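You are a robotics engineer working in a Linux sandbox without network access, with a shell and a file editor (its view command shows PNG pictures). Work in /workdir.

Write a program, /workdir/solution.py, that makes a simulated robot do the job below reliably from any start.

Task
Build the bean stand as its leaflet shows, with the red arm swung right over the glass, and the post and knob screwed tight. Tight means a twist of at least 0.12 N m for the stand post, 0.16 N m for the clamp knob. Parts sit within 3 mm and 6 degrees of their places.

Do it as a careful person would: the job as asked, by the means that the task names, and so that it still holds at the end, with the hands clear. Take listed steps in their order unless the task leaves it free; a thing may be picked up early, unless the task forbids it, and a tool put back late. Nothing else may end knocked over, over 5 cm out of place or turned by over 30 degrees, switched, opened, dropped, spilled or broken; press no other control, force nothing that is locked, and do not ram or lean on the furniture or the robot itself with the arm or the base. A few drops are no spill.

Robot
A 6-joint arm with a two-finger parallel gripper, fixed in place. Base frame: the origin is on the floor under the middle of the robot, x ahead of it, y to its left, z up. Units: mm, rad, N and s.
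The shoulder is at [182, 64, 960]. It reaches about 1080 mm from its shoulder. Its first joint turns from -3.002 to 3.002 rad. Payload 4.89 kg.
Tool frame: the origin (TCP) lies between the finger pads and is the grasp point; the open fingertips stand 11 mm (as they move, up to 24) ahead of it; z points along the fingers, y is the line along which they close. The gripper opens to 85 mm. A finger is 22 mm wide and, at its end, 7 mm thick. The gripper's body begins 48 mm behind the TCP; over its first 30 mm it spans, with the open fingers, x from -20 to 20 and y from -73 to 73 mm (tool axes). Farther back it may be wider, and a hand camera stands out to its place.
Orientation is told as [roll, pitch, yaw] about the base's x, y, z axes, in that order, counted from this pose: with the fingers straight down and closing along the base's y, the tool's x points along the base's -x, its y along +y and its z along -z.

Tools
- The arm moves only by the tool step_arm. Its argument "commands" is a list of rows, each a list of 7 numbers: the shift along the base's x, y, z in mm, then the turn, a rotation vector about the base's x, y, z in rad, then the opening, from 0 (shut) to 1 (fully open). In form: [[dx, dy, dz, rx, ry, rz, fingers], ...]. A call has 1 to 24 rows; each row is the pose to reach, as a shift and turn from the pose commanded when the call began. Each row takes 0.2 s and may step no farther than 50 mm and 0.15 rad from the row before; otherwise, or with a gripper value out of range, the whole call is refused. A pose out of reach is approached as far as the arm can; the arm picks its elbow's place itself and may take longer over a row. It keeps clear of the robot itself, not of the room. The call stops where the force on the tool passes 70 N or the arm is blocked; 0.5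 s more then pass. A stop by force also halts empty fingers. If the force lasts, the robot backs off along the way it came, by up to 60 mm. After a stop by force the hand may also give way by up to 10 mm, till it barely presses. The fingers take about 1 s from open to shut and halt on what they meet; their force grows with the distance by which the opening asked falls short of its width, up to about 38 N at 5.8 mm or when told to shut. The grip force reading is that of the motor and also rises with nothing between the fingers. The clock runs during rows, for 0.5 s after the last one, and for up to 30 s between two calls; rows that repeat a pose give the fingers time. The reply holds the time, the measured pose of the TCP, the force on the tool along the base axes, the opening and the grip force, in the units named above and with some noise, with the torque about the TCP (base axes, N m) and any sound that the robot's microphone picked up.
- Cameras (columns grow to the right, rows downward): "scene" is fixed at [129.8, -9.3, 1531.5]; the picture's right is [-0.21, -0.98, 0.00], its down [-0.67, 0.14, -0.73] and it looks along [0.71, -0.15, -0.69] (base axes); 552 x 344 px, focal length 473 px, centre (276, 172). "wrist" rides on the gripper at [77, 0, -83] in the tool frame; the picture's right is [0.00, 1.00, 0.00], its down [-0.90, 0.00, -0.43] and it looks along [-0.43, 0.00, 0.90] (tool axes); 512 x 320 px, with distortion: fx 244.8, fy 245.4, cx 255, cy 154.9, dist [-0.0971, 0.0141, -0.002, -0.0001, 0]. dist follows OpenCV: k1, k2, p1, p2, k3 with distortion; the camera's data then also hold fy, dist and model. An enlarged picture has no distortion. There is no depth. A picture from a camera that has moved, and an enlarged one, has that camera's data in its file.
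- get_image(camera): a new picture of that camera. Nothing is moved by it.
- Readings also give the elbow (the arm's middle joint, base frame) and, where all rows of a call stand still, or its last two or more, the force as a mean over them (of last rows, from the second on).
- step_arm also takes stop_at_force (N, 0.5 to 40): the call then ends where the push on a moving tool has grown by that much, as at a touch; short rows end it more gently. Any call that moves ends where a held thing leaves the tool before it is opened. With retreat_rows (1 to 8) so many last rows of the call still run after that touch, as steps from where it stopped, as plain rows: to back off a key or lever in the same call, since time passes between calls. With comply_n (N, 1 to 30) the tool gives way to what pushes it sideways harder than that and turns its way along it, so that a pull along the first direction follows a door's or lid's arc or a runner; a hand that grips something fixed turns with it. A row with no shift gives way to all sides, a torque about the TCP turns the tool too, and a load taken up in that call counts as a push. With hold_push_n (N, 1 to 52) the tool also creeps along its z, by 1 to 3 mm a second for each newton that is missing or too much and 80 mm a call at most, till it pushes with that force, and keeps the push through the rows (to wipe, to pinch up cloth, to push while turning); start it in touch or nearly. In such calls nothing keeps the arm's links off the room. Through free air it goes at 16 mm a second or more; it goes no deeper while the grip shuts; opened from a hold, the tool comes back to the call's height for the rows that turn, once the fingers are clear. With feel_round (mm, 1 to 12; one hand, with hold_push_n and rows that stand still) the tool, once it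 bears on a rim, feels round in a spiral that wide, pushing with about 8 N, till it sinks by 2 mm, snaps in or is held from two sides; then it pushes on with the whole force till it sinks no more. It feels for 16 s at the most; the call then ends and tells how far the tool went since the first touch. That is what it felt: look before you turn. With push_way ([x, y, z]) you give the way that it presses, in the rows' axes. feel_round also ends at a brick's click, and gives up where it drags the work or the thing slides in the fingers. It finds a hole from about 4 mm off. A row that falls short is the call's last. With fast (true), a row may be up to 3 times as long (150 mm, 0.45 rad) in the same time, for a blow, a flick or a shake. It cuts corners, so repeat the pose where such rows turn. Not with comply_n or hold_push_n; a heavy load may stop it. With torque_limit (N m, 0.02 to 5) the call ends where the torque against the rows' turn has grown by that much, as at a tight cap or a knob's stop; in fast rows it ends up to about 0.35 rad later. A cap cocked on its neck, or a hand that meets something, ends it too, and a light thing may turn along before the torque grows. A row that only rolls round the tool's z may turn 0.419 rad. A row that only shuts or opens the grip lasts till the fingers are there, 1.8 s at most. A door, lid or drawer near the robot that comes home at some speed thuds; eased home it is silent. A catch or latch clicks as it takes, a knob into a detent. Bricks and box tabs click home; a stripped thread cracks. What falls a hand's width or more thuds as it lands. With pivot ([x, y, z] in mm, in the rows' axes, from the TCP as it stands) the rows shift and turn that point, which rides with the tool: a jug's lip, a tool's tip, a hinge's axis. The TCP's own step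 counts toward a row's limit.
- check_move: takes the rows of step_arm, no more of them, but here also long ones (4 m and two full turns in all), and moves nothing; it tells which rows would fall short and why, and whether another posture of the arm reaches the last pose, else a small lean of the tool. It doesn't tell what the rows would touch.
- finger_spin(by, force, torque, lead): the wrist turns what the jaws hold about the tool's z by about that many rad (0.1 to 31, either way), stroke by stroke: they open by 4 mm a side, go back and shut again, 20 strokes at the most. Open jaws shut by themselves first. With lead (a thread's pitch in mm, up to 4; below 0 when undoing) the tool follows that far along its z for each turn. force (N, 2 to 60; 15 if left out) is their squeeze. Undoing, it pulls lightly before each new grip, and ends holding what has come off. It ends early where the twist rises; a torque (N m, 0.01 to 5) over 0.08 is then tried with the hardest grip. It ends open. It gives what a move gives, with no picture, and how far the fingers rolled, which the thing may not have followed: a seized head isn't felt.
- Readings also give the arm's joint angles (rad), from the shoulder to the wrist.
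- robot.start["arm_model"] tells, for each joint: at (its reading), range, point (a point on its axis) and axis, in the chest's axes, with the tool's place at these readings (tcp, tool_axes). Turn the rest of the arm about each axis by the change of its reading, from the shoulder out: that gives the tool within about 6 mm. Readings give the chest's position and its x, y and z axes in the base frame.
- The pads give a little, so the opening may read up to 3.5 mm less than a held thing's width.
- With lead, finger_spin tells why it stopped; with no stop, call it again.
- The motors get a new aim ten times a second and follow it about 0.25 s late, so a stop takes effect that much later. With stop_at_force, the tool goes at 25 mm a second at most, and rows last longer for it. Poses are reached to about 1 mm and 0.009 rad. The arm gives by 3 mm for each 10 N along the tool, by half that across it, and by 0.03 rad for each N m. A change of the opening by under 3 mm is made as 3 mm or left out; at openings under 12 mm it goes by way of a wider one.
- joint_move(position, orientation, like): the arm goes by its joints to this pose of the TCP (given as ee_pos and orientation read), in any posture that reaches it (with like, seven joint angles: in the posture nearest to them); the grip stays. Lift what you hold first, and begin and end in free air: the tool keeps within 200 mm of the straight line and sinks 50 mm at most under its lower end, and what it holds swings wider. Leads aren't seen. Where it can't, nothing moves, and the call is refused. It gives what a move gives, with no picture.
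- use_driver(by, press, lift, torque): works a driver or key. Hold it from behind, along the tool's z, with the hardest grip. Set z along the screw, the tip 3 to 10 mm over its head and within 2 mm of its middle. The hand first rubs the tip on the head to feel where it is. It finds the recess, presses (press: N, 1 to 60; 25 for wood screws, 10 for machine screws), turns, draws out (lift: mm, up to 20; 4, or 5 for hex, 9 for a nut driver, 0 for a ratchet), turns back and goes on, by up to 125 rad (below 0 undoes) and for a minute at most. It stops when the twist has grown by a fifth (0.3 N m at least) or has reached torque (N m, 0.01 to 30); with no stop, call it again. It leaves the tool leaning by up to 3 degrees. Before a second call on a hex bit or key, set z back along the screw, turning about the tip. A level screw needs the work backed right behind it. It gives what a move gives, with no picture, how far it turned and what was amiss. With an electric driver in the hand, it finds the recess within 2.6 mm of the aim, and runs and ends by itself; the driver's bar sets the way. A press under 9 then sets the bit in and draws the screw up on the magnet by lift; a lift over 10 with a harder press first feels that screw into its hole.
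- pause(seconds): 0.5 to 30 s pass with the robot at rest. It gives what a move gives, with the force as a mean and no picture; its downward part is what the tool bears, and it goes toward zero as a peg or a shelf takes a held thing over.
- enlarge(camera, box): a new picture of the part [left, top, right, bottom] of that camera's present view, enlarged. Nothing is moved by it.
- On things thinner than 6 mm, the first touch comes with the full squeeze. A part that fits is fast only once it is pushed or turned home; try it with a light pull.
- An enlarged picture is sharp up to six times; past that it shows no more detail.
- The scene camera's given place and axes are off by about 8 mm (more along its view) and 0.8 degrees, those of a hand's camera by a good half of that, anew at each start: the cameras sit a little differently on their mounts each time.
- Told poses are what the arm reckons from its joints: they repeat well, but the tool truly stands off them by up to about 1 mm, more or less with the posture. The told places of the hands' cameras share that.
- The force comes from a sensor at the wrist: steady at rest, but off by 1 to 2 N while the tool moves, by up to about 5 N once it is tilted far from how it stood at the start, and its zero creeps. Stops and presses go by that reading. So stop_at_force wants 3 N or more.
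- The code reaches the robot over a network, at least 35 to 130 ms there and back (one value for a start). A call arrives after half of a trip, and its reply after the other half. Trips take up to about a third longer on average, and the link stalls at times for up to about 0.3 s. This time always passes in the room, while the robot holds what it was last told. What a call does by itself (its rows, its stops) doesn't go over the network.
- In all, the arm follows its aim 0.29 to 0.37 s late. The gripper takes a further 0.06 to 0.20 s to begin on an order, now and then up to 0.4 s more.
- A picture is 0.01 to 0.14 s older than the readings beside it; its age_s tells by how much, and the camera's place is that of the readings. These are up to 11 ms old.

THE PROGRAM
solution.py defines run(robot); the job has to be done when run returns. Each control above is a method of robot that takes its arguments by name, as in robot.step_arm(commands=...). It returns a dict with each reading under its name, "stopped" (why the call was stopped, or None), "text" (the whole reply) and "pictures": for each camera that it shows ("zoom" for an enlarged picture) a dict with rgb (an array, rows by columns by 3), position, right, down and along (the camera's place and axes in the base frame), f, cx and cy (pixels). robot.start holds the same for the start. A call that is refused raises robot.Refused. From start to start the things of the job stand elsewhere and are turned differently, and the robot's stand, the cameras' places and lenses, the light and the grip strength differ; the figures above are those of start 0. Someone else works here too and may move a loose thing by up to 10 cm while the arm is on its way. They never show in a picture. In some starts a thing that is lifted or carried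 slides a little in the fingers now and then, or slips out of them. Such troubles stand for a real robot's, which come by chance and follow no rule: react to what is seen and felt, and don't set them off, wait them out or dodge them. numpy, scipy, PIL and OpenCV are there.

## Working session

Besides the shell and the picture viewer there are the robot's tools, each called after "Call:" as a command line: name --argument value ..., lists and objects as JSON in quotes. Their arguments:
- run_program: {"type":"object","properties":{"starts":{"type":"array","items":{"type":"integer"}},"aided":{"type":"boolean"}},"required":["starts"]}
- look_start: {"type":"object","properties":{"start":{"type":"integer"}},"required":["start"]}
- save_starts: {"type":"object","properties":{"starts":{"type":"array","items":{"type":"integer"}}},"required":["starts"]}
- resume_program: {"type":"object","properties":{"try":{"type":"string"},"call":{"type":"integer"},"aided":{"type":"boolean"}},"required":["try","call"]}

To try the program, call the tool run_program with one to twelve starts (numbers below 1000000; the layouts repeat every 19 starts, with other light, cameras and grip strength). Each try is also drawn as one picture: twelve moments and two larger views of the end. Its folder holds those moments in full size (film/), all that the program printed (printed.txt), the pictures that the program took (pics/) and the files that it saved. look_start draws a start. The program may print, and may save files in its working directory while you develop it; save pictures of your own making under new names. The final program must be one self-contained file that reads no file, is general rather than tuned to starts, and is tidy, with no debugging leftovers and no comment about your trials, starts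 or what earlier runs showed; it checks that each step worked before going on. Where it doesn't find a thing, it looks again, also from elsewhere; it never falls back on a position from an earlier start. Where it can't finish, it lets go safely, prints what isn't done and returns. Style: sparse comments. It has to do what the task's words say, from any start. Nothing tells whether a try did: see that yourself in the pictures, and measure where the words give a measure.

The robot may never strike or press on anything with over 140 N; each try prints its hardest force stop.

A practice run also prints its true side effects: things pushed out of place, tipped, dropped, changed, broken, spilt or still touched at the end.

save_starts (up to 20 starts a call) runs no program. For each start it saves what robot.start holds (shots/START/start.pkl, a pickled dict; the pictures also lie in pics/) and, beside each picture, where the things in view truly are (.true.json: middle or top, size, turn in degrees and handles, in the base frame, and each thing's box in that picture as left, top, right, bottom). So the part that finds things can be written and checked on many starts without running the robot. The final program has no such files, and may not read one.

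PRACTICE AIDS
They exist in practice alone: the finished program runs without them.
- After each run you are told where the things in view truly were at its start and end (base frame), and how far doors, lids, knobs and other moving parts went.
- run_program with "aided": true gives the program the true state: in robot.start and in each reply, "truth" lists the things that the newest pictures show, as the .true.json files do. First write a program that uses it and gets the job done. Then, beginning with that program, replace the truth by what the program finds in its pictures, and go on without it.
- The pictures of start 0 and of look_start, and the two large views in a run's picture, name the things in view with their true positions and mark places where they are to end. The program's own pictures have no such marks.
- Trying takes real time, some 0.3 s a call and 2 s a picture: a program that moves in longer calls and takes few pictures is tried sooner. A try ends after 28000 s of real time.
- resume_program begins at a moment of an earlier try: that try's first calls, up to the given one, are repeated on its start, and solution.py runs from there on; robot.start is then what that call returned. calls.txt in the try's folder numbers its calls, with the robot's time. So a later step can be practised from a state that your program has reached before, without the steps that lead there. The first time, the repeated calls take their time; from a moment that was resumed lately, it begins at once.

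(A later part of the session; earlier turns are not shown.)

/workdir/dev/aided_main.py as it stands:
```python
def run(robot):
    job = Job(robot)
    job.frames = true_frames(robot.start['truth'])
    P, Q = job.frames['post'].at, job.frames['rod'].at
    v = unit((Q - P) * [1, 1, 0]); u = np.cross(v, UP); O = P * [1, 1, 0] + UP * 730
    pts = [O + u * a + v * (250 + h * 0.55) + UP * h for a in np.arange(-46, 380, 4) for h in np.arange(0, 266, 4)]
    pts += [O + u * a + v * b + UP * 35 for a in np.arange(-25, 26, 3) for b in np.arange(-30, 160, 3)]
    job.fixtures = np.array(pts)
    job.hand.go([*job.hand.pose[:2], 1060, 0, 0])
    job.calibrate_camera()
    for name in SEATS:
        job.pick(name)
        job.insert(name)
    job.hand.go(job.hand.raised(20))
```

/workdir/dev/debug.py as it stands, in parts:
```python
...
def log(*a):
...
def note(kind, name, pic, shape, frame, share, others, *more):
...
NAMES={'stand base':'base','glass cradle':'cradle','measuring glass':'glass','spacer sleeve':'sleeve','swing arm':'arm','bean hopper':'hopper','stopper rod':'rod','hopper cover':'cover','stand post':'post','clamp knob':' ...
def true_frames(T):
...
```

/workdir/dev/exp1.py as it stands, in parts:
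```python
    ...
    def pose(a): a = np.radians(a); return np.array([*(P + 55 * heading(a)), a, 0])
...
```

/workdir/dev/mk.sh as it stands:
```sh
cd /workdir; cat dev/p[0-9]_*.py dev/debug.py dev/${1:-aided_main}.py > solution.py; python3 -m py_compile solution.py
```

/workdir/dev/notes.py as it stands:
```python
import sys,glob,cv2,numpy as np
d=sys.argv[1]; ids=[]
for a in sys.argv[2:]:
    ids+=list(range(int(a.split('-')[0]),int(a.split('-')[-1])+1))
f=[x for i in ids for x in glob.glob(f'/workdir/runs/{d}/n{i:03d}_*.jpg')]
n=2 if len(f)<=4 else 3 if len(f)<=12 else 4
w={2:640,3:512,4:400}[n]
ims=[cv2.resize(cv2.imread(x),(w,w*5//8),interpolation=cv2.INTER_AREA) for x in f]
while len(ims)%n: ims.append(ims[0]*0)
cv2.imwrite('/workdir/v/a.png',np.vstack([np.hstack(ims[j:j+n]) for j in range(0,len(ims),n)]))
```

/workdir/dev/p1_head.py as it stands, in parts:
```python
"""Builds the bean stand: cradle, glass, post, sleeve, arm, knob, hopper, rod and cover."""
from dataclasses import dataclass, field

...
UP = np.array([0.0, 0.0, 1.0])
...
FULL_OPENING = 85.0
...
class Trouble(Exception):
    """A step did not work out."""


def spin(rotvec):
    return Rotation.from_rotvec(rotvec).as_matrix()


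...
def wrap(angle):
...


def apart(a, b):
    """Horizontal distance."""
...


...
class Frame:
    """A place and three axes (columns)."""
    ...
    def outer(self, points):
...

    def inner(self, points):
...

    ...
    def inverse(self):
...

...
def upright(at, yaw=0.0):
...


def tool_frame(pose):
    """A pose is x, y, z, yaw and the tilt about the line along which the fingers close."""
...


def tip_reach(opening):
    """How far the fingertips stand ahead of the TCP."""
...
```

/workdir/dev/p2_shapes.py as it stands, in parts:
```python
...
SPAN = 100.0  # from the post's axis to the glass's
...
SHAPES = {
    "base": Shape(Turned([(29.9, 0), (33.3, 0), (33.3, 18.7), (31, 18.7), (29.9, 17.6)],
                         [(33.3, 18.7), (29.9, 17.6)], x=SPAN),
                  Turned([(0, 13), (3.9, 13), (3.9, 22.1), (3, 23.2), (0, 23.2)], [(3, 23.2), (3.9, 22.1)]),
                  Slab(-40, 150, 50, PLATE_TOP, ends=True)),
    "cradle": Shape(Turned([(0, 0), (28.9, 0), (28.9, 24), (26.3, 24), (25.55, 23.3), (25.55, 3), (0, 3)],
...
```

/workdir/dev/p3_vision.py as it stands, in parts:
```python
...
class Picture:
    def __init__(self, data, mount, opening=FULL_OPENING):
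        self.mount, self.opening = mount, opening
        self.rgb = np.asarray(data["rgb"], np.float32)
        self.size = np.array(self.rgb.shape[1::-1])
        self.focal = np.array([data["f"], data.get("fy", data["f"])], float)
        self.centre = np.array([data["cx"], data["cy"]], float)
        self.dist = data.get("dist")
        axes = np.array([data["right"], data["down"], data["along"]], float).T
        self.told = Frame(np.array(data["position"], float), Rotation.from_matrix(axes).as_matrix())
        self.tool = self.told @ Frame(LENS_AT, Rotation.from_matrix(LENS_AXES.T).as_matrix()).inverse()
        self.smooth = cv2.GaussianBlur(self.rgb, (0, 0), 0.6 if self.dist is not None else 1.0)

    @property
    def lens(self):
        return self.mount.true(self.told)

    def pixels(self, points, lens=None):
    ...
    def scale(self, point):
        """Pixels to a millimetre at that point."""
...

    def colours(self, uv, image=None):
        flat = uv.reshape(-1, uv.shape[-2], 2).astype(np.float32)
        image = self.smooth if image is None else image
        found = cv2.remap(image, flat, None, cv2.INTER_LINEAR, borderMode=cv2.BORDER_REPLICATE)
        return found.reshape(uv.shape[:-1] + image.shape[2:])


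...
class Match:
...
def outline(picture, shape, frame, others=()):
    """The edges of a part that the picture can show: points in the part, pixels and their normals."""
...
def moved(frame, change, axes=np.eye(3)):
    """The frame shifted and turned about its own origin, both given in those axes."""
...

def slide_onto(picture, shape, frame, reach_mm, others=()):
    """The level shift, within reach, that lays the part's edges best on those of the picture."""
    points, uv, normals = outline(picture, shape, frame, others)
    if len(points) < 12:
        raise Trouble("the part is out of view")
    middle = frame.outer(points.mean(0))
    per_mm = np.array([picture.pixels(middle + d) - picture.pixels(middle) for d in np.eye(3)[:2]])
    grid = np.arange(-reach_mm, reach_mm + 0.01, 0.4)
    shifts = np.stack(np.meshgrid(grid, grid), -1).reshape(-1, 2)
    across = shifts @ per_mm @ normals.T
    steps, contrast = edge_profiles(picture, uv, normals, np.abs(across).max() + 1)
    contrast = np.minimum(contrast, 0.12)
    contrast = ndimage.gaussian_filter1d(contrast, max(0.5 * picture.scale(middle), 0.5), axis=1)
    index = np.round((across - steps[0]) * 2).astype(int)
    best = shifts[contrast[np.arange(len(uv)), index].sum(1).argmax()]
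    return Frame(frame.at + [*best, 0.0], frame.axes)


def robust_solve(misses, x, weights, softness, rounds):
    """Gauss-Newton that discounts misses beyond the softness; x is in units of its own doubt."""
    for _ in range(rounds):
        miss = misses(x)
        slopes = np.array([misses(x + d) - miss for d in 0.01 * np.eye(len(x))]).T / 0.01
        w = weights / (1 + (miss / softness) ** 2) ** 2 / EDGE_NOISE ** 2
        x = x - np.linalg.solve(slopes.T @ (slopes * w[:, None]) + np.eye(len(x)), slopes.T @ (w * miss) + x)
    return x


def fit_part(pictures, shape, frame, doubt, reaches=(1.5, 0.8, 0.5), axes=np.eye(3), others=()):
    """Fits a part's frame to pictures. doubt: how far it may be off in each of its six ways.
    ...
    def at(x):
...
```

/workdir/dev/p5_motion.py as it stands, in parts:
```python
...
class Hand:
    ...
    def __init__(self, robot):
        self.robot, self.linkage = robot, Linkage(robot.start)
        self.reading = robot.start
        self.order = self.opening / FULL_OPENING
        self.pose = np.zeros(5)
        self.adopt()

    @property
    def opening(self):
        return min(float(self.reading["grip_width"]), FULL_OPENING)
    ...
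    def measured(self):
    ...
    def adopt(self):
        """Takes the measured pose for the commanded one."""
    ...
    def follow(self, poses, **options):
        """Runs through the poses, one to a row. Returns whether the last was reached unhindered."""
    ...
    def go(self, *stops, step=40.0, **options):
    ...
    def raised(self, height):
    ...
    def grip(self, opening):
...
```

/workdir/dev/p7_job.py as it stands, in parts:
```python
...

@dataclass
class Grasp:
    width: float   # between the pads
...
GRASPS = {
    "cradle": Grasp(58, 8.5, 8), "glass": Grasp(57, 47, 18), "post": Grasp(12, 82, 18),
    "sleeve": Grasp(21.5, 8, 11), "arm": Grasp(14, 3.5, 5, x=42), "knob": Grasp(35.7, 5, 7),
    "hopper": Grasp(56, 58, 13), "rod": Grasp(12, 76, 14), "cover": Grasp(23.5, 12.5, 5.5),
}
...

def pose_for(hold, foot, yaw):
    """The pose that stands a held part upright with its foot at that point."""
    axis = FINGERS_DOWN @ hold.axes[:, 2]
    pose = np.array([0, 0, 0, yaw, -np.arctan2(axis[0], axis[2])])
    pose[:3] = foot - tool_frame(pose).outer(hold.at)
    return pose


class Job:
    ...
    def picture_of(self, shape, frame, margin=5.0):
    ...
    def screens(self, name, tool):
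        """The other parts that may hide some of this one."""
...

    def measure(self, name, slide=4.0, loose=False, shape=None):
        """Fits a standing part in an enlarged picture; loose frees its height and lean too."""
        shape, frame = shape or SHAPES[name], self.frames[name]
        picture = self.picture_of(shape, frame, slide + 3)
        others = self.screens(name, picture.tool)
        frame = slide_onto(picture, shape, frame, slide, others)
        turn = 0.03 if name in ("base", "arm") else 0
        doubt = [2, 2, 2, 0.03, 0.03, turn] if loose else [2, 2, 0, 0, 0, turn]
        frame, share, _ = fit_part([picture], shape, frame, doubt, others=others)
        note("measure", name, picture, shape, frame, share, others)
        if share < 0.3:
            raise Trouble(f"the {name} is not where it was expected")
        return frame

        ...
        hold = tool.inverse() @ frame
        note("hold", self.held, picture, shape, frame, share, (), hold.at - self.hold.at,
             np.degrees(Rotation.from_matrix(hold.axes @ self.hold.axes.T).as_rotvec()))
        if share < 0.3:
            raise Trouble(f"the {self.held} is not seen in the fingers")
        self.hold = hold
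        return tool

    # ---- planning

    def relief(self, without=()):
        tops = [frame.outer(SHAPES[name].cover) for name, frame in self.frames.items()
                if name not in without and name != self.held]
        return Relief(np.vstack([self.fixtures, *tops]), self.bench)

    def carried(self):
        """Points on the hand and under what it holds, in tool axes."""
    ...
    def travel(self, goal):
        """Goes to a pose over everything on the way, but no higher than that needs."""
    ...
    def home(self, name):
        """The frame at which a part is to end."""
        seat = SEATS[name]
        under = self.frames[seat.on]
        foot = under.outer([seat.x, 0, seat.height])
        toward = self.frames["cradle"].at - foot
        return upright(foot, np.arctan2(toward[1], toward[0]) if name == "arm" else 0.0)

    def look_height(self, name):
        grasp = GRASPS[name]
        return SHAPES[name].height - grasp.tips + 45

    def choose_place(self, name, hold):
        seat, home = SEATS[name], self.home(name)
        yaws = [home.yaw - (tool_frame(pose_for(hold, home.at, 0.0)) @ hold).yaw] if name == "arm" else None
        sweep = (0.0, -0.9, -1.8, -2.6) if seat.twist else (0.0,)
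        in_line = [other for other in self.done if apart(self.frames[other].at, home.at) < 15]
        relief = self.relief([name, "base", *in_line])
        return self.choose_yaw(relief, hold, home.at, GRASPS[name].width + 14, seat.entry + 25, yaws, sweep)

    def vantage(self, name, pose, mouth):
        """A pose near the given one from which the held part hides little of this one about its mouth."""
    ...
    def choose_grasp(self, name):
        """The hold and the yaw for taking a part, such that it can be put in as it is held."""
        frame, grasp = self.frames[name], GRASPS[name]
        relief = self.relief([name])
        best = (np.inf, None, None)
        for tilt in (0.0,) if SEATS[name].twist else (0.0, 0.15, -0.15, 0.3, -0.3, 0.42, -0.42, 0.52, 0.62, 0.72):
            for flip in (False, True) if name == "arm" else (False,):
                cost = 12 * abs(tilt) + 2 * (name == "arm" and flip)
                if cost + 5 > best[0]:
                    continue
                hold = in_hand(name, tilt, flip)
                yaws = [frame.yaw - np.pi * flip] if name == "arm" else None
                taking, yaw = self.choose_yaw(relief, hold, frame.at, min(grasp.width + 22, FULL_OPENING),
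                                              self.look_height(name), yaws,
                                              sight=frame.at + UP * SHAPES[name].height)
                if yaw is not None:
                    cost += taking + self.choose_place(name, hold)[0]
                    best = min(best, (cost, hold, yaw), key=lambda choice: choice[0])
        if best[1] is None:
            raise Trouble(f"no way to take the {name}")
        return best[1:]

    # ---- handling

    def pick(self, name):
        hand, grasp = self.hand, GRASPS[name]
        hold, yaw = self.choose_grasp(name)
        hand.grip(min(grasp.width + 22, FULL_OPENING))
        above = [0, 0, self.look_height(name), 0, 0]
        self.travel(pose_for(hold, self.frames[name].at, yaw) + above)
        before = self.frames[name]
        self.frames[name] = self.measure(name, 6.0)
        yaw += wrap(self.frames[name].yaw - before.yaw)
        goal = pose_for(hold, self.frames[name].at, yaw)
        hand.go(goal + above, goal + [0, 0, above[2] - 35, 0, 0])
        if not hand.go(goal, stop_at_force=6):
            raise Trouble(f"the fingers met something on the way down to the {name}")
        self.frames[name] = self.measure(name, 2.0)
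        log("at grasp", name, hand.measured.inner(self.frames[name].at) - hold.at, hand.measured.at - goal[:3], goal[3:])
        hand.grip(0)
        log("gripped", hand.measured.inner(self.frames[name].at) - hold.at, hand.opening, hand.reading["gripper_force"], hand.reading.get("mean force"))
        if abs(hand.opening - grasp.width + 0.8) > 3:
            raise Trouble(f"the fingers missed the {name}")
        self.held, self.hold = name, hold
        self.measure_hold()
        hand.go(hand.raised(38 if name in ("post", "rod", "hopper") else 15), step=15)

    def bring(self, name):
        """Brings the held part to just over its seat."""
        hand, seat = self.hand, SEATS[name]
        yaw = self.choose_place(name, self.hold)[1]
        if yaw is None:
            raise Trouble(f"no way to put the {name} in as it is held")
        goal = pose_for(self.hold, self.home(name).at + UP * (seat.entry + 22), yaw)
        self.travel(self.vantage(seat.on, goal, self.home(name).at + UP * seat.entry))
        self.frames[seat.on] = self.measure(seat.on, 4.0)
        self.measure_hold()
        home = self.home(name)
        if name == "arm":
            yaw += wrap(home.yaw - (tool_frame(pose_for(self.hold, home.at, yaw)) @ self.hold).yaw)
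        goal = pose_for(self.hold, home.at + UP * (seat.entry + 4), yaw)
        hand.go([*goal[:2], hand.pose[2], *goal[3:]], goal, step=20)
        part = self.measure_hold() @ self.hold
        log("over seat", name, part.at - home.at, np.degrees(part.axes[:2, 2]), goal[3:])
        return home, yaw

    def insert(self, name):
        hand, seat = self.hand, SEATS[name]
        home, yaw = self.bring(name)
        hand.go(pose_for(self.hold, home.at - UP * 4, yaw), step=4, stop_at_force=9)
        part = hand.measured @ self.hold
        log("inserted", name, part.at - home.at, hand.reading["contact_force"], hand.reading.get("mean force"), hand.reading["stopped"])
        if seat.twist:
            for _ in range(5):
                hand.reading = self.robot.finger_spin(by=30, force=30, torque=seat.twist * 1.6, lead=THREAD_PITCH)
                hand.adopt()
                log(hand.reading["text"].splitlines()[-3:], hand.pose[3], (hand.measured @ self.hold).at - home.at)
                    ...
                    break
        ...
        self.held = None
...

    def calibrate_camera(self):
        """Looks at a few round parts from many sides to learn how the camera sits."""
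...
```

```bash
cd /workdir; python3 - <<'E'
s=open('dev/p3_vision.py').read()
a=s.index('def slide_onto('); b=s.index('def robust_solve(')
s=s[:a]+'''def edge_support(picture, uv, normals, blur):
    """How strongly, from 0 to 1, the picture shows an edge at those pixels and across those normals."""
    xx, xy, yy = np.moveaxis(picture.colours(uv, picture.edge_field(blur)), -1, 0)
    nx, ny = normals[..., 0], normals[..., 1]
    return np.maximum((xx - yy) * (nx * nx - ny * ny) + 4 * xy * nx * ny, 0)


def slide_onto(picture, shape, frame, reach_mm, others=(), ways=np.eye(3)[:2]):
    """The shift along two ways, within reach, that lays the part's edges best on those of the picture."""
    points, _, normals = outline(picture, shape, frame, others)
    if len(points) < 12:
        raise Trouble("the part is out of view")
    points = frame.outer(points)
    shift = np.zeros(3)
    for reach, step in ((reach_mm, 0.7), (0.75, 0.25)):
        grid = np.arange(-reach, reach + 0.01, step)
        shifts = shift + np.stack(np.meshgrid(grid, grid), -1).reshape(-1, 2) @ ways
        blur = round(max(0.6 * step * picture.scale(points.mean(0)), 0.5), 1)
        support = edge_support(picture, picture.pixels(points + shifts[:, None]), normals, blur)
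        shift = shifts[support.mean(1).argmax()]
    return Frame(frame.at + shift, frame.axes)


'''+s[b:]
s=s.replace('''    def colours(self, uv, image=None):''','''    def edge_field(self, blur):
        """The colour gradient's outer product, levelled so that faint and strong edges count much alike."""
        if blur not in self.fields:
            light = cv2.blur(self.smooth.mean(2), (9, 9))[..., None] + 60
            dx, dy = (cv2.Sobel(self.smooth, -1, *way, scale=0.125) / light for way in ((1, 0), (0, 1)))
            product = np.stack([(dx * dx).sum(2), (dx * dy).sum(2), (dy * dy).sum(2)], -1)
            product /= (product[..., 0] + product[..., 2])[..., None] + 0.035 ** 2
            self.fields[blur] = cv2.GaussianBlur(product, (0, 0), blur)
        return self.fields[blur]

    def colours(self, uv, image=None):''')
s=s.replace('''else 1.0)

    @property
    def lens''','''else 1.0)
        self.fields = {}

    @property
    def lens''')
open('dev/p3_vision.py','w').write(s)

s=open('dev/p1_head.py').read()
s=s.replace('''    """A step did not work out."""
''','''    """A step did not work out."""


class Dropped(Trouble):
    """The held part has left the fingers."""
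''')
open('dev/p1_head.py','w').write(s)

s=open('dev/p5_motion.py').read()
s=s.replace('''                self.adopt()
                return False''','''                self.adopt()
                if "left the tool" in text:
                    raise Dropped("the part slipped out of the fingers")
                return False''')
open('dev/p5_motion.py','w').write(s)

s=open('dev/p7_job.py').read()
s=s.replace('"arm": Grasp(14, 3.5, 5, x=42)','"arm": Grasp(14, 3.5, 5, x=50)')
a=s.index('@dataclass\nclass Seat'); b=s.index('def pose_for(')
s=s[:a]+'''POST_BY_ITS_BODY = Grasp(20, 63.5, 4)


@dataclass
class Seat:
    on: str        # the part that takes it
    x: float       # where along that part
    height: float  # of its foot over that part's foot, when home
    entry: float   # how far above home it first meets anything
    thread: float = 0.0  # how much of that it is screwed down


SEATS = {
    "cradle": Seat("base", SPAN, 14.2, 5), "glass": Seat("cradle", 0, 4.2, 20),
    "post": Seat("base", 0, 14.3, 9.5, thread=5.5), "sleeve": Seat("post", 0, 71.2, 61),
    "arm": Seat("post", 0, 101.2, 31), "knob": Seat("post", 0, 122.8, 9.5, thread=8.0),
    "hopper": Seat("arm", SPAN, -16.0, 30), "rod": Seat("hopper", 0, 22.0, 12), "cover": Seat("hopper", 0, 78.8, 49),
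}
THREAD_PITCH = 1.25
SNUG, FIRM = 0.07, 0.26
TIGHT = {"post": 0.12, "knob": 0.16}


def in_hand(grasp, tilt, flip=False):
    """A part's frame in the tool's, when it is taken upright with the tool tilted so."""
    height = grasp.tips + grasp.depth * np.cos(tilt) + 8 * abs(np.sin(tilt))
    axes = tool_frame([0, 0, 0, 0, tilt]).axes.T @ spin(UP * np.pi * flip)
    contact = np.array([0, 0, tip_reach(grasp.width) - grasp.depth])
    return Frame(contact - axes @ [grasp.x, 0, height], axes)


'''+s[b:]
a=s.index('    def measure(self'); b=s.index('    # ---- planning')
s=s[:a]+'''    def measure(self, name, slide=4.0):
        """Fits a standing part in an enlarged picture, and notes its frame."""
        shape, frame = SHAPES[name], self.frames[name]
        picture = self.picture_of(shape, frame, slide + 3)
        others = self.screens(name, picture.tool)
        frame = slide_onto(picture, shape, frame, slide, others)
        lean = 0.03 if name in self.done and name in ("arm", "hopper", "rod", "cover") else 0.0
        doubt = [2, 2, 1.5 if name in self.done else 0.3, lean, lean, 0.03 * (name in ("base", "arm"))]
        frame, share, _ = fit_part([picture], shape, frame, doubt, others=others)
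        note("measure", name, picture, shape, frame, share, others, np.degrees(frame.axes[:2, 2]), frame.at - self.frames[name].at)
        if share < 0.3:
            raise Trouble(f"the {name} is not where it was expected")
        if name == "base":
            for other in self.done:
                self.frames[other] = frame @ self.frames["base"].inverse() @ self.frames[other]
        self.frames[name] = frame
        return frame

    def measure_hold(self):
        """Sees how the held part sits in the fingers."""
        shape = SHAPES[self.held]
        picture = self.picture_of(shape, self.hand.measured @ self.hold, 8.0)
        tool = picture.tool
        fits = []
        for frame in (tool @ self.hold, slide_onto(picture, shape, tool @ self.hold, 7.0, ways=tool.axes.T[::2])):
            fits.append(fit_part([picture], shape, frame, [2, 0.4, 2, 0.004, 0.04, 0.004], (2.5, 1.5, 0.8, 0.5), tool.axes))
        frame, share, _ = max(fits, key=lambda fit: fit[1])
        hold = tool.inverse() @ frame
        note("hold", self.held, picture, shape, frame, share, (), hold.at - self.hold.at,
             np.degrees(Rotation.from_matrix(hold.axes @ self.hold.axes.T).as_rotvec()), fits[0][1])
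        if share < 0.25:
            raise Trouble(f"the {self.held} is not seen in the fingers")
        self.hold = hold
        return frame

'''+s[b:]
s=s.replace("if seat.twist else (0.0,)","if seat.thread else (0.0,)").replace("if SEATS[name].twist else","if SEATS[name].thread else")
s=s.replace("hold = in_hand(name, tilt, flip)","hold = in_hand(grasp, tilt, flip)")
s=s.replace('''        toward = self.frames["cradle"].at - foot
        return upright(foot, np.arctan2(toward[1], toward[0]) if name == "arm" else 0.0)
''','''        return upright(foot, self.frames["base"].yaw) if name == "arm" else Frame(foot, under.axes)

    def mouth(self, name):
        """Where the part's foot first meets anything on its way home."""
        if name == "cover":
            return self.frames["rod"].outer(UP * SHAPES["rod"].height)
        return self.home(name).outer(UP * SEATS[name].entry)
''')
s=s.replace('''GRASPS[name].width + 14, seat.entry + 25, yaws, sweep)''','''GRASPS[name].width + 14, self.hover(name), yaws, sweep)''')
s=s.replace('''    def look_height(self, name):''','''    def hover(self, name):
        """How far above home the part is clear of all that it goes into."""
        return 75.0 if name == "rod" else SEATS[name].entry + 15

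    def look_height(self, name):''')
s=s.replace('''        relief = self.relief([name])
        best = (np.inf, None, None)''','''        relief = self.relief([name])
        best = (np.inf, None, None)''')
a=s.index('    # ---- handling'); b=s.index('    def calibrate_camera(')
s=s[:a]+'''    # ---- handling

    def straddle(self, name, hold, yaw, opening):
        """Comes down round a standing part with open fingers, looking at it on the way."""
        hand = self.hand
        hand.grip(min(opening, FULL_OPENING))
        above = np.array([0, 0, self.look_height(name), 0, 0])
        self.travel(pose_for(hold, self.frames[name].at, yaw) + above)
        before = self.frames[name]
        moved_by_truth(self, name)
        frame = self.measure(name, 6.0)
        turn = wrap(frame.yaw - before.yaw) * (name == "arm")
        goal = pose_for(hold, frame.at, yaw + turn)
        hand.go(goal + above, goal + above - [0, 0, 35, 0, 0])
        if not hand.go(goal, stop_at_force=6):
            raise Trouble(f"the fingers met something on the way down to the {name}")

    def pick(self, name):
        hand, grasp = self.hand, GRASPS[name]
        hold, yaw = self.choose_grasp(name)
        self.straddle(name, hold, yaw, grasp.width + 22)
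        hand.grip(0)
        log("gripped", name, hand.measured.inner(self.frames[name].at) - hold.at, hand.opening, hand.reading["gripper_force"], hand.pose[3:])
        if abs(hand.opening - grasp.width + 0.8) > 3:
            raise Trouble(f"the fingers missed the {name}")
        self.held, self.hold = name, hold

    def bring(self, name):
        """Brings the held part to just over its seat. Returns the yaw to put it in with."""
        hand, seat = self.hand, SEATS[name]
        yaw = self.choose_place(name, self.hold)[1]
        if yaw is None:
            raise Trouble(f"no way to put the {name} in as it is held")
        guide = "rod" if name == "cover" else seat.on
        over = pose_for(self.hold, self.home(name).at + UP * self.hover(name), yaw)
        self.travel(self.vantage(guide, over, self.mouth(name)))
        for other in dict.fromkeys(["base"] * (name == "arm") + [seat.on, guide]):
            self.measure(other)
        self.measure_hold()
        if name == "arm":
            yaw += wrap(self.home(name).yaw - (tool_frame(pose_for(self.hold, UP, yaw)) @ self.hold).yaw)
        goal = pose_for(self.hold, self.mouth(name) + UP * 4, yaw)
        above = [*goal[:2], hand.pose[2], *goal[3:]]
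        hand.go(above, *[goal] * (name != "rod"), step=20)
        part = self.measure_hold()
        log("over seat", name, part.at - self.mouth(name), np.degrees(part.axes[:2, 2]), goal[3:])
        return yaw

    def insert(self, name):
        hand, seat = self.hand, SEATS[name]
        yaw = self.bring(name)
        home, mouth = self.home(name), self.mouth(name)
        stops = [pose_for(self.hold, foot, yaw) for foot in (mouth + UP * 3, mouth - UP * 3, home.at - UP * 4)]
        if hand.go(*stops, step=5, stop_at_force=6):
            hand.go([*hand.pose[:2], hand.measured.at[2], *hand.pose[3:]])
        short = (hand.measured @ self.hold).at - home.at
        log("inserted", name, short, hand.reading["contact_force"], hand.reading["stopped"])
        if short[2] > seat.thread + 3:
            raise Trouble(f"the {name} did not go in")
        self.held = None
        self.frames[name] = home
        self.done.append(name)
        if seat.thread:
            self.screw(SNUG)
        hand.grip(GRASPS[name].width + 14)
        hand.go(hand.raised(self.look_height(name) - 15 + 25 * (name in ("sleeve", "cover"))), step=20)
        frame = self.measure(name, 3.0)
        log("placed", name, frame.at - home.at, np.degrees(frame.axes[:2, 2]), np.degrees(wrap(frame.yaw - home.yaw)))

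    def screw(self, torque):
        """Turns what lies between the fingers until it resists. Returns the twist that it took."""
        for _ in range(6):
            self.hand.reading = self.robot.finger_spin(by=20, force=30, torque=torque, lead=THREAD_PITCH)
            self.hand.adopt()
            text = self.hand.reading["text"]
            log(text.splitlines()[-3:], self.hand.pose)
            told = re.search(r"at about ([\\d.]+) N m", text)
            if told or "twist" in text:
                return float(told.group(1)) if told else torque
        raise Trouble("the thread does not take")

    def tighten(self, name):
        grasp = POST_BY_ITS_BODY if name == "post" else GRASPS[name]
        hold = in_hand(grasp, 0.0)
        yaw = self.choose_place(name, hold)[1]
        self.straddle(name, hold, yaw, grasp.width + 14)
        twist = self.screw(FIRM)
        self.hand.grip(grasp.width + 14)
        self.hand.go(self.hand.raised(self.look_height(name)), step=20)
        log("tightened", name, twist, true_yaws(self.robot))
        self.measure("base")
        frame = self.measure(name)
        log("placed", name, frame.at - self.home(name).at)

    def swing_arm(self):
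        """Swings the arm over the glass, if it has turned away."""
        hand = self.hand
        for _ in range(4):
            hold, yaw = self.choose_grasp("arm")
            self.travel(pose_for(hold, self.frames["arm"].at, yaw) + [0, 0, self.look_height("arm") + 30, 0, 0])
            self.measure("base")
            arm = self.frames["arm"]
            picture = self.picture_of(SHAPES["arm"], arm, 25)
            others = self.screens("arm", picture.tool)
            turns = [moved(arm, np.array([0, 0, 0, 0, 0, turn])) for turn in np.arange(-0.36, 0.1, 0.012)]
            self.frames["arm"] = max(turns, key=lambda f: edge_support(
                picture, *(x[None] for x in outline(picture, SHAPES["arm"], f, others)[1:]), 1.5).mean())
            off = wrap(self.home("arm").yaw - self.measure("arm", 1.5).yaw)
            log("arm off by", np.degrees(off), true_yaws(self.robot))
            if abs(off) < 0.014:
                return
            self.straddle("arm", hold, yaw + wrap(self.frames["arm"].yaw - arm.yaw), GRASPS["arm"].width + 22)
            hand.grip(0)
            hub = self.frames["arm"].at
            off = wrap(self.home("arm").yaw - self.frames["arm"].yaw) + 0.004
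            arc = [pose_for(hold, hub, hand.pose[3] + turn) for turn in np.linspace(0, off, 6)]
            hand.follow(arc + arc[-1:], stop_at_force=6)
            hand.grip(GRASPS["arm"].width + 14)
            self.frames["arm"] = moved(self.frames["arm"], np.array([0, 0, 0, 0, 0, off]))
        raise Trouble("the arm does not stay over the glass")

'''+s[b:]
open('dev/p7_job.py','w').write(s)
s=open('dev/p1_head.py').read()
s=s.replace("from dataclasses","import re\nfrom dataclasses")
open('dev/p1_head.py','w').write(s)
E
cat >> dev/debug.py <<'E'
def true_yaws(robot):
    d = {NAMES.get(t['name']): t for t in robot.get_image(camera='wrist').get('truth', [])}
    return {n: d[n]['yaw'] for n in ('base', 'post', 'arm', 'knob') if n in d}
def moved_by_truth(job, name):
    T = true_frames(job.robot.get_image(camera='wrist')['truth'])
    for n, f in T.items():
        if n not in job.done and apart(f.at, job.frames[n].at) > 6:
            log("MOVED", n, f.at - job.frames[n].at, np.degrees(wrap(f.yaw - job.frames[n].yaw)), "while going for", name)
            job.frames[n] = upright([*f.at[:2], job.frames[n].at[2]], f.yaw)
            if n == name: raise Trouble("moved")
E
python3 - <<'E'
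s=open('/workdir/dev/aided_main.py').read()
a=s.index("    for name in SEATS:")
s=s[:a]+'''    for name in SEATS:
        try:
            try:
                job.pick(name)
            except Trouble as t:
                if str(t) != "moved": raise
                job.pick(name)
            job.insert(name)
            if name == "knob":
                job.swing_arm()
            if SEATS[name].thread:
                job.tighten(name)
            if name == "knob":
                job.swing_arm()
        except Dropped:
            log("DROPPED", name, job.hand.reading['t'], job.hand.pose, job.hand.reading['text'].splitlines()[-2:])
            robot.pause(seconds=3)
            log([t for c in ('scene', 'wrist') for t in robot.get_image(camera=c)['truth'] if NAMES.get(t['name']) == name])
            return
    job.hand.go(job.hand.raised(20))
    log("ALL DONE")
'''
open('/workdir/dev/aided_main.py','w').write(s)
E
sh dev/mk.sh
```

```text
(no output)
```

Call:
run_program --starts '[4,8]' --aided true

```text
start 4: the program crashed; ended at 89 s after 60 calls; force stops 0; side effects: bs glass is still touched; picture: runs/015_start4/film.png
truly, at the start (base frame, mm): stand base middle [791.0, 67.0, 741.0], turned -38.0 degrees; glass cradle middle [999.0, -140.0, 742.0], turned 173.0 degrees; measuring glass middle [951.0, -38.0, 763.0], turned -58.0 degrees; spacer sleeve middle [734.0, -44.0, 745.0], turned -5.0 degrees; swing arm middle [626.0, 12.0, 741.0], turned -59.0 degrees; bean hopper middle [506.0, 15.0, 772.0], turned 123.0 degrees; stopper rod middle [578.0, 140.0, 806.0], turned -45.0 degrees; hopper cover middle [783.0, -104.0, 742.0], turned 111.0 degrees; stand post middle [537.0, 99.0, 800.0], turned -45.0 degrees;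 clamp knob middle [687.0, -127.0, 741.0], turned -26.0 degrees; blue bulb adapter middle [387.0, 172.0, 777.0], turned -45.0 degrees; green bulb adapter middle [443.0, 228.0, 777.0], turned -45.0 degrees; red bulb middle [326.0, 233.0, 772.0], turned -45.0 degrees; blue bulb middle [383.0, 289.0, 772.0], turned -45.0 degrees; dome night light middle [265.0, 293.0, 773.0], turned -45.0 degrees
truly, at the end (base frame, mm): stand base middle [791.0, 67.0, 741.0], turned -38.0 degrees; glass cradle middle [822.0, 39.0, 763.0], turned -174.0 degrees; measuring glass middle [819.0, 40.0, 795.0], turned -55.0 degrees; spacer sleeve middle [734.0, -44.0, 745.0], turned -5.0 degrees; swing arm middle [626.0, 12.0, 741.0], turned -59.0 degrees; bean hopper middle [506.0, 15.0, 772.0], turned 123.0 degrees; stopper rod middle [578.0, 140.0, 806.0], turned -45.0 degrees; hopper cover middle [783.0, -104.0, 742.0], turned 111.0 degrees; stand post middle [537.0, 99.0, 800.0], turned -45.0 degrees; clamp knob middle [687.0, -127.0, 741.0], turned -26.0 degrees; bean stand leaflet middle [898.0, 228.0, 863.0], turned -45.0 degrees; lens box middle [951.0, -209.0, 739.0], turned 43.0 degrees; fuse box middle [884.0, -276.0, 739.0], turned 39.0 degrees; parcel tape roll middle [1160.0, 14.0, 754.0], turned 135.0 degrees; brown mailer left inner wall middle [946.0, -301.0, 731.0], turned to 0.0 degrees (shut 90.0, open 0.0); brown mailer left wall top middle [969.0, -324.0, 731.0], turned to 0.0 degrees (shut 90.0, open 0.0)
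truly, parts that move: brown mailer left inner wall turns from 90 (shut) to 0 (open) degrees: 0 at the start, 0 to 0 on the way, 0 at the end; brown mailer left wall top turns from 90 (shut) to 0 (open) degrees: 0 at the start, 0 to 0 on the way, 0 at the end; brown mailer left outer wall turns from 90 (shut) to 0 (open) degrees: -0 at the start, -0 to -0 on the way, -0 at the end; brown mailer left back ear turns from 90 (shut) to 0 (open) degrees: 0 at the start, 0 to 0 on the way, 0 at the end; brown mailer left lid wing turns from 90 (shut) to 0 (open) degrees: 0 at the start, 0 to 0 on the way, 0 at the end
calibrated [ 1.33 -0.2  -5.66] [-0.64 -0.1  -0.15] 730.36 0.15 [('knob', 3), ('sleeve', 4), ('cover', 10), ('cradle', 2)]
  [1] measure cradle [ 998.63 -139.37  730.1 ] 0.94 [0. 0.] [-0.37  0.63 -0.26]
gripped cradle [ 0.22 -0.01  0.23] 57.6 34.8 [-0.42 -0.3 ]
  [2] measure base [746.5   99.53 730.27] 0.81 [0. 0.] [-1.16 -1.33 -0.09]
  [3] hold cradle [871.64  34.45 764.13] 0.91 [ 0.23 -0.1   0.74] [ 0.04 -0.56 -0.01] 0.91
  [4] hold cradle [826.67  39.38 754.13] 0.9 [ 0.04  0.01 -0.06] [-0.    0.03  0.  ] 0.9
over seat cradle [0.62 0.45 4.66] [ 0.02 -0.19] [-0.12 -0.29]
inserted cradle [ 0.22 -0.32 -0.65] [-0.5, -0.2, 1.6] stopped in row 8: the force on the tool changed by as much as was asked; the commanded pose now lies on the row's line, as far along as the tool got
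  [5] measure cradle [826.29  39.2  744.51] 0.9 [0. 0.] [0.24 0.27 0.04]
placed cradle [0.24 0.27 0.04] [0. 0.] 0.0
  [6] measure glass [950.91 -37.24 730.28] 0.65 [0. 0.] [-0.09  0.76 -0.08]
gripped glass [-0.06 -0.43  1.27] 53.2 31.7 [-0.19  0.  ]
  [7] measure cradle [826.09  39.22 744.36] 0.97 [0. 0.] [-0.2   0.02 -0.15]
  [8] hold glass [856.84   1.19 774.76] 0.39 [-4.76 -0.14  9.08] [-0.06 -0.71 -0.  ] 0.33
  [9] hold glass [827.36  40.3  771.51] 0.44 [-0.71 -0.07  1.  ] [ 0.04 -0.11  0.  ] 0.44
over seat glass [1.26 1.08 2.95] [-0.03 -0.28] [-0.12  0.01]
inserted glass [ 0.27 -0.55  5.34] [0.5, 0.4, 0.4] stopped in row 10: the force on the tool changed by as much as was asked; the commanded pose now lies on the row's line, as far along as the tool got
Traceback (most recent call last):
  File "solution.py", line 1109, in run
    job.insert(name)
    ~~~~~~~~~~^^^^^^
  File "solution.py", line 963, in insert
    raise Trouble(f"the {name} did not go in")
<run_path>.Trouble: the glass did not go in

start 8: the program ran to its end; ended at 636 s after 245 calls; force stops 0; side effects: none; picture: runs/015_start8/film.png
truly, at the start (base frame, mm): stand base middle [752.0, 150.0, 741.0], turned -53.0 degrees; glass cradle middle [970.0, -49.0, 742.0], turned -31.0 degrees; measuring glass middle [871.0, -65.0, 763.0], turned 133.0 degrees; spacer sleeve middle [566.0, 107.0, 745.0], turned -89.0 degrees; swing arm middle [712.0, 7.0, 741.0], turned -73.0 degrees; bean hopper middle [535.0, 262.0, 772.0], turned 5.0 degrees; stopper rod middle [578.0, 211.0, 806.0], turned -45.0 degrees; hopper cover middle [674.0, -107.0, 742.0], turned -171.0 degrees; stand post middle [537.0, 170.0, 800.0], turned -45.0 degrees; clamp knob middle [608.0, -28.0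, 741.0], turned -172.0 degrees; blue bulb adapter middle [387.0, 243.0, 777.0], turned -45.0 degrees; green bulb adapter middle [443.0, 299.0, 777.0], turned -45.0 degrees
truly, at the end (base frame, mm): stand base middle [752.0, 150.0, 741.0], turned -53.0 degrees; glass cradle middle [779.0, 114.0, 756.0], turned -21.0 degrees; measuring glass middle [779.0, 113.0, 781.0], turned 146.0 degrees; spacer sleeve middle [719.0, 194.0, 830.0], turned -34.0 degrees; swing arm middle [750.0, 152.0, 854.0], turned -53.0 degrees; bean hopper middle [778.0, 114.0, 868.0], turned 17.0 degrees; stopper rod middle [779.0, 113.0, 900.0], turned -54.0 degrees; hopper cover middle [778.0, 113.0, 917.0], turned -149.0 degrees; stand post middle [719.0, 194.0, 810.0], turned -56.0 degrees; clamp knob middle [719.0, 194.0, 878.0], turned -145.0 degrees; bean stand leaflet middle [862.0, 319.0, 863.0], turned -49.0 degrees; lens box middle [951.0, -138.0, 739.0], turned 43.0 degrees; fuse box middle [884.0, -205.0, 739.0], turned 39.0 degrees
truly, parts that move: brown mailer left inner wall turns from 90 (shut) to 0 (open) degrees: 0 at the start, 0 to 0 on the way, 0 at the end; brown mailer left front ear turns from 90 (shut) to 0 (open) degrees: -0 at the start, -0 to -0 on the way, -0 at the end; brown mailer left outer wall turns from 90 (shut) to 0 (open) degrees: -0 at the start, -0 to -0 on the way, -0 at the end; brown mailer left back ear turns from 90 (shut) to 0 (open) degrees: 0 at the start, 0 to 0 on the way, 0 at the end; brown mailer left lid wing turns from 90 (shut) to 0 (open) degrees: 0 at the start, 0 to 0 on the way, 0 at the end; brown mailer left wall top turns from 90 (shut) to 0 (open) degrees: 0 at the start, 0 to 0 on the way, 0 at the end
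m': -53.0, 'knob': -145.0}
  [48] measure hopper [535.11 261.07 731.02] 0.77 [0. 0.] [ 0.11 -0.93  0.04]
gripped hopper [-0.38  0.18  0.31] 56.1 34.9 [-0.27  0.  ]
  [49] measure arm [718.62 193.81 846.41] 0.86 [ 1.33 -1.12] [-0.72  0.14 -0.12]
  [50] hold hopper [808.02 112.95 871.39] 0.76 [0.13 0.13 0.04] [-0.11  0.03  0.  ] 0.76
  [51] hold hopper [778.85 113.55 861.68] 0.76 [0.01 0.01 0.03] [-0.01  0.02  0.  ] 0.75
over seat hopper [-0.14 -0.07  4.23] [ 0.18 -0.15] [-0.03 -0.  ]
inserted hopper [-0.05  0.16 -0.3 ] [0.5, 0.3, 1.9] stopped in row 13: the force on the tool changed by as much as was asked; the commanded pose now lies on the row's line, as far along as the tool got
  [52] measure hopper [777.36 114.89 827.08] 0.75 [ 1.37 -1.55] [-0.93  0.69 -0.38]
placed hopper [-0.93  0.69 -0.38] [ 1.37 -1.55] 0.01
  [53] measure rod [578.69 210.08 754.93] 0.76 [0. 0.] [ 0.69 -0.92 -0.04]
gripped rod [-0.13  0.7  -0.63] 12.1 36.2 [0.14 0.  ]
  [54] measure hopper [777.27 114.91 826.69] 0.9 [ 1.43 -1.6 ] [-0.09  0.02 -0.39]
  [55] hold rod [778.55 114.26 924.49] 0.95 [-0.1   0.28 -0.98] [-0.05 -0.11 -0.  ] 0.95
  [56] hold rod [778.8  113.06 924.65] 0.95 [ 0.1   0.01 -0.25] [-0.04 -0.04 -0.  ] 0.95
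over seat rod [ 0.68 -0.9  63.99] [-0.32  0.02] [-0.03  0.  ]
inserted rod [ 0.79 -0.21  0.56] [0.2, 0.6, 1.4] stopped in row 22: the force on the tool changed by as much as was asked; the commanded pose now lies on the row's line, as far along as the tool got
  [57] measure rod [778.25 113.8  849.46] 0.78 [ 1.17 -1.55] [ 0.44 -0.49  0.79]
placed rod [ 0.44 -0.49  0.79] [ 1.17 -1.55] 0.01
  [58] measure cover [ 674.24 -107.37  731.  ] 0.87 [0. 0.] [ 0.24 -0.37  0.02]
gripped cover [-0.61  0.29  0.24] 23.1 35.8 [-0.39  0.  ]
  [59] measure hopper [777.56 114.52 826.72] 0.79 [ 1.07 -1.46] [ 0.3  -0.39  0.03]
  [60] measure rod [777.9  113.75 849.6 ] 0.82 [ 1.25 -1.54] [-0.35 -0.05  0.13]
  [61] hold cover [823.92 111.07 969.15] 0.83 [-0.23  0.08  0.02] [ 0.01 -0.06  0.  ] 0.83
  [62] hold cover [780.  110.4 958.8] 0.81 [ 0.02  0.02 -0.04] [-0.   -0.01 -0.  ] 0.81
over seat cover [-0.2  -0.53  4.27] [ 0.05 -0.08] [-0.03  0.  ]
inserted cover [-0.18  0.41  0.09] [0.9, 0.0, 1.2] stopped in row 17: the force on the tool changed by as much as was asked; the commanded pose now lies on the row's line, as far along as the tool got
  [63] measure cover [778.44 112.73 905.43] 0.86 [ 0.98 -1.62] [-0.59  0.22 -0.05]
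placed cover [-0.59  0.22 -0.05] [ 0.98 -1.62] 0.01
ALL DONE
```

```bash
cd /workdir; head -84 runs/015_start8/printed.txt | grep -v "^  \[" | cut -c1-200; python3 dev/notes.py 015_start4 6-9
```

```text
calibrated [-2.31  2.6   9.09] [ 0.41 -0.28 -0.14] 730.97 0.14 [('knob', 7), ('cover', 10)]
gripped cradle [-0.28  0.15  0.5 ] 58.1 35.5 [-0.2  -0.15]
over seat cradle [ 0.37 -0.88  4.5 ] [-0.22  0.09] [-0.03 -0.15]
inserted cradle [ 0.21 -0.25 -0.25] [0.2, 0.3, 0.6] stopped in row 8: the force on the tool changed by as much as was asked; the commanded pose now lies on the row's line, as far along as the tool got
placed cradle [-0.1  -0.48  0.11] [0. 0.] 0.0
gripped glass [-0.03 -0.26  0.75] 53.2 34.4 [-0.25  0.  ]
over seat glass [-2.58  0.04  9.5 ] [ 0.24 -0.07] [-0.03  0.  ]
inserted glass [ 0.12 -0.47 -0.19] [0.3, 0.9, 1.0] stopped in row 14: the force on the tool changed by as much as was asked; the commanded pose now lies on the row's line, as far along as the tool got
placed glass [-0.23 -0.89  0.32] [0. 0.] 0.0
gripped post [-0.4  -0.63  0.02] 12.1 35.3 [0.33 0.  ]
over seat post [ 0.15 -0.69  4.87] [-0.14  0.  ] [0.09 0.  ]
inserted post [-0.83  0.33  5.14] [0.0, 0.3, 0.5] stopped in row 7: the force on the tool changed by as much as was asked; the commanded pose now lies on the row's line, as far along as the tool got
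['chest axes: [[1.0, 0.0, 0.0], [0.0, 1.0, 0.0], [0.0, 0.0, 1.0]]', 'fingers rolled: 18.326', 'strokes: 7'] [719.   194.4  853.8   -2.53   0.01]
['fingers rolled: 0.14', 'strokes: 2', 'stopped: the twist at the wrist rose to the torque asked for'] [719.2  194.4  854.2    0.39  -0.01]
placed post [-0.2  -0.07  0.72] [0. 0.] 0.0
['fingers rolled: 0.646', 'strokes: 2', 'stopped: the twist at the wrist rose to the torque asked for'] [718.7  194.2  833.4    0.28  -0.  ]
tightened post 0.26 {'base': -53.0, 'post': -59.0, 'arm': -73.0, 'knob': -172.0}
placed post [0.34 0.38 0.84]
gripped sleeve [-0.37  0.36  0.06] 21.6 35.5 [-0.83  0.  ]
over seat sleeve [-0.69 -0.82  4.15] [-0.12  0.28] [0.09 0.  ]
inserted sleeve [ 0.45  0.02 -0.66] [-0.1, 0.0, 0.9] stopped in row 19: the force on the tool changed by as much as was asked; the commanded pose now lies on the row's line, as far along as the tool g
placed sleeve [ 0.24 -0.58 -0.11] [0. 0.] 0.0
gripped arm [-0.65 -0.2  -0.38] 14.1 36.3 [-1.27  0.  ]
over seat arm [-0.13 -0.86  4.04] [-0.16  0.36] [-0.93 -0.01]
inserted arm [-0.24  0.53 -0.54] [-0.2, -0.1, 1.1] stopped in row 13: the force on the tool changed by as much as was asked; the commanded pose now lies on the row's line, as far along as the tool got
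placed arm [-0.01 -0.68 -0.08] [0.41 0.41] -0.03
gripped knob [-0.1  -0.31 -0.29] 35.6 34.5 [-0.3  0. ]
over seat knob [ 0.66 -0.04  4.38] [-0.08  0.11] [ 0.09 -0.01]
inserted knob [-0.46  0.51  7.69] [-0.3, 0.0, -0.1] stopped in row 5: the force on the tool changed by as much as was asked; the commanded pose now lies on the row's line, as far along as the tool got
['chest axes: [[1.0, 0.0, 0.0], [0.0, 1.0, 0.0], [0.0, 0.0, 1.0]]', 'fingers rolled: 18.326', 'strokes: 7'] [718.9  194.1  901.8   -2.52   0.  ]
['chest axes: [[1.0, 0.0, 0.0], [0.0, 1.0, 0.0], [0.0, 0.0, 1.0]]', 'fingers rolled: 15.708', 'strokes: 6'] [718.9  194.2  900.5   -2.51   0.01]
['fingers rolled: 3.159', 'strokes: 4', 'stopped: the twist at the wrist rose to the torque asked for'] [718.8  194.5  900.8    0.48  -0.  ]
placed knob [-0.52 -0.2  -0.03] [0. 0.] 0.0
arm off by -6.76 {'base': -53.0, 'post': -48.0, 'arm': -46.0, 'knob': -131.0}
arm off by -0.2 {'base': -53.0, 'post': -48.0, 'arm': -53.0, 'knob': -131.0}
['fingers rolled: 0.227', 'strokes: 2', 'stopped: the twist at the wrist rose to the torque asked for'] [719.4  194.1  897.    -0.13   0.  ]
tightened knob 0.26 {'base': -53.0, 'post': -56.0, 'arm': -63.0, 'knob': -145.0}
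placed knob [ 0.35  0.34 -0.5 ]
arm off by 9.47 {'base': -53.0, 'post': -56.0, 'arm': -63.0, 'knob': -145.0}
```

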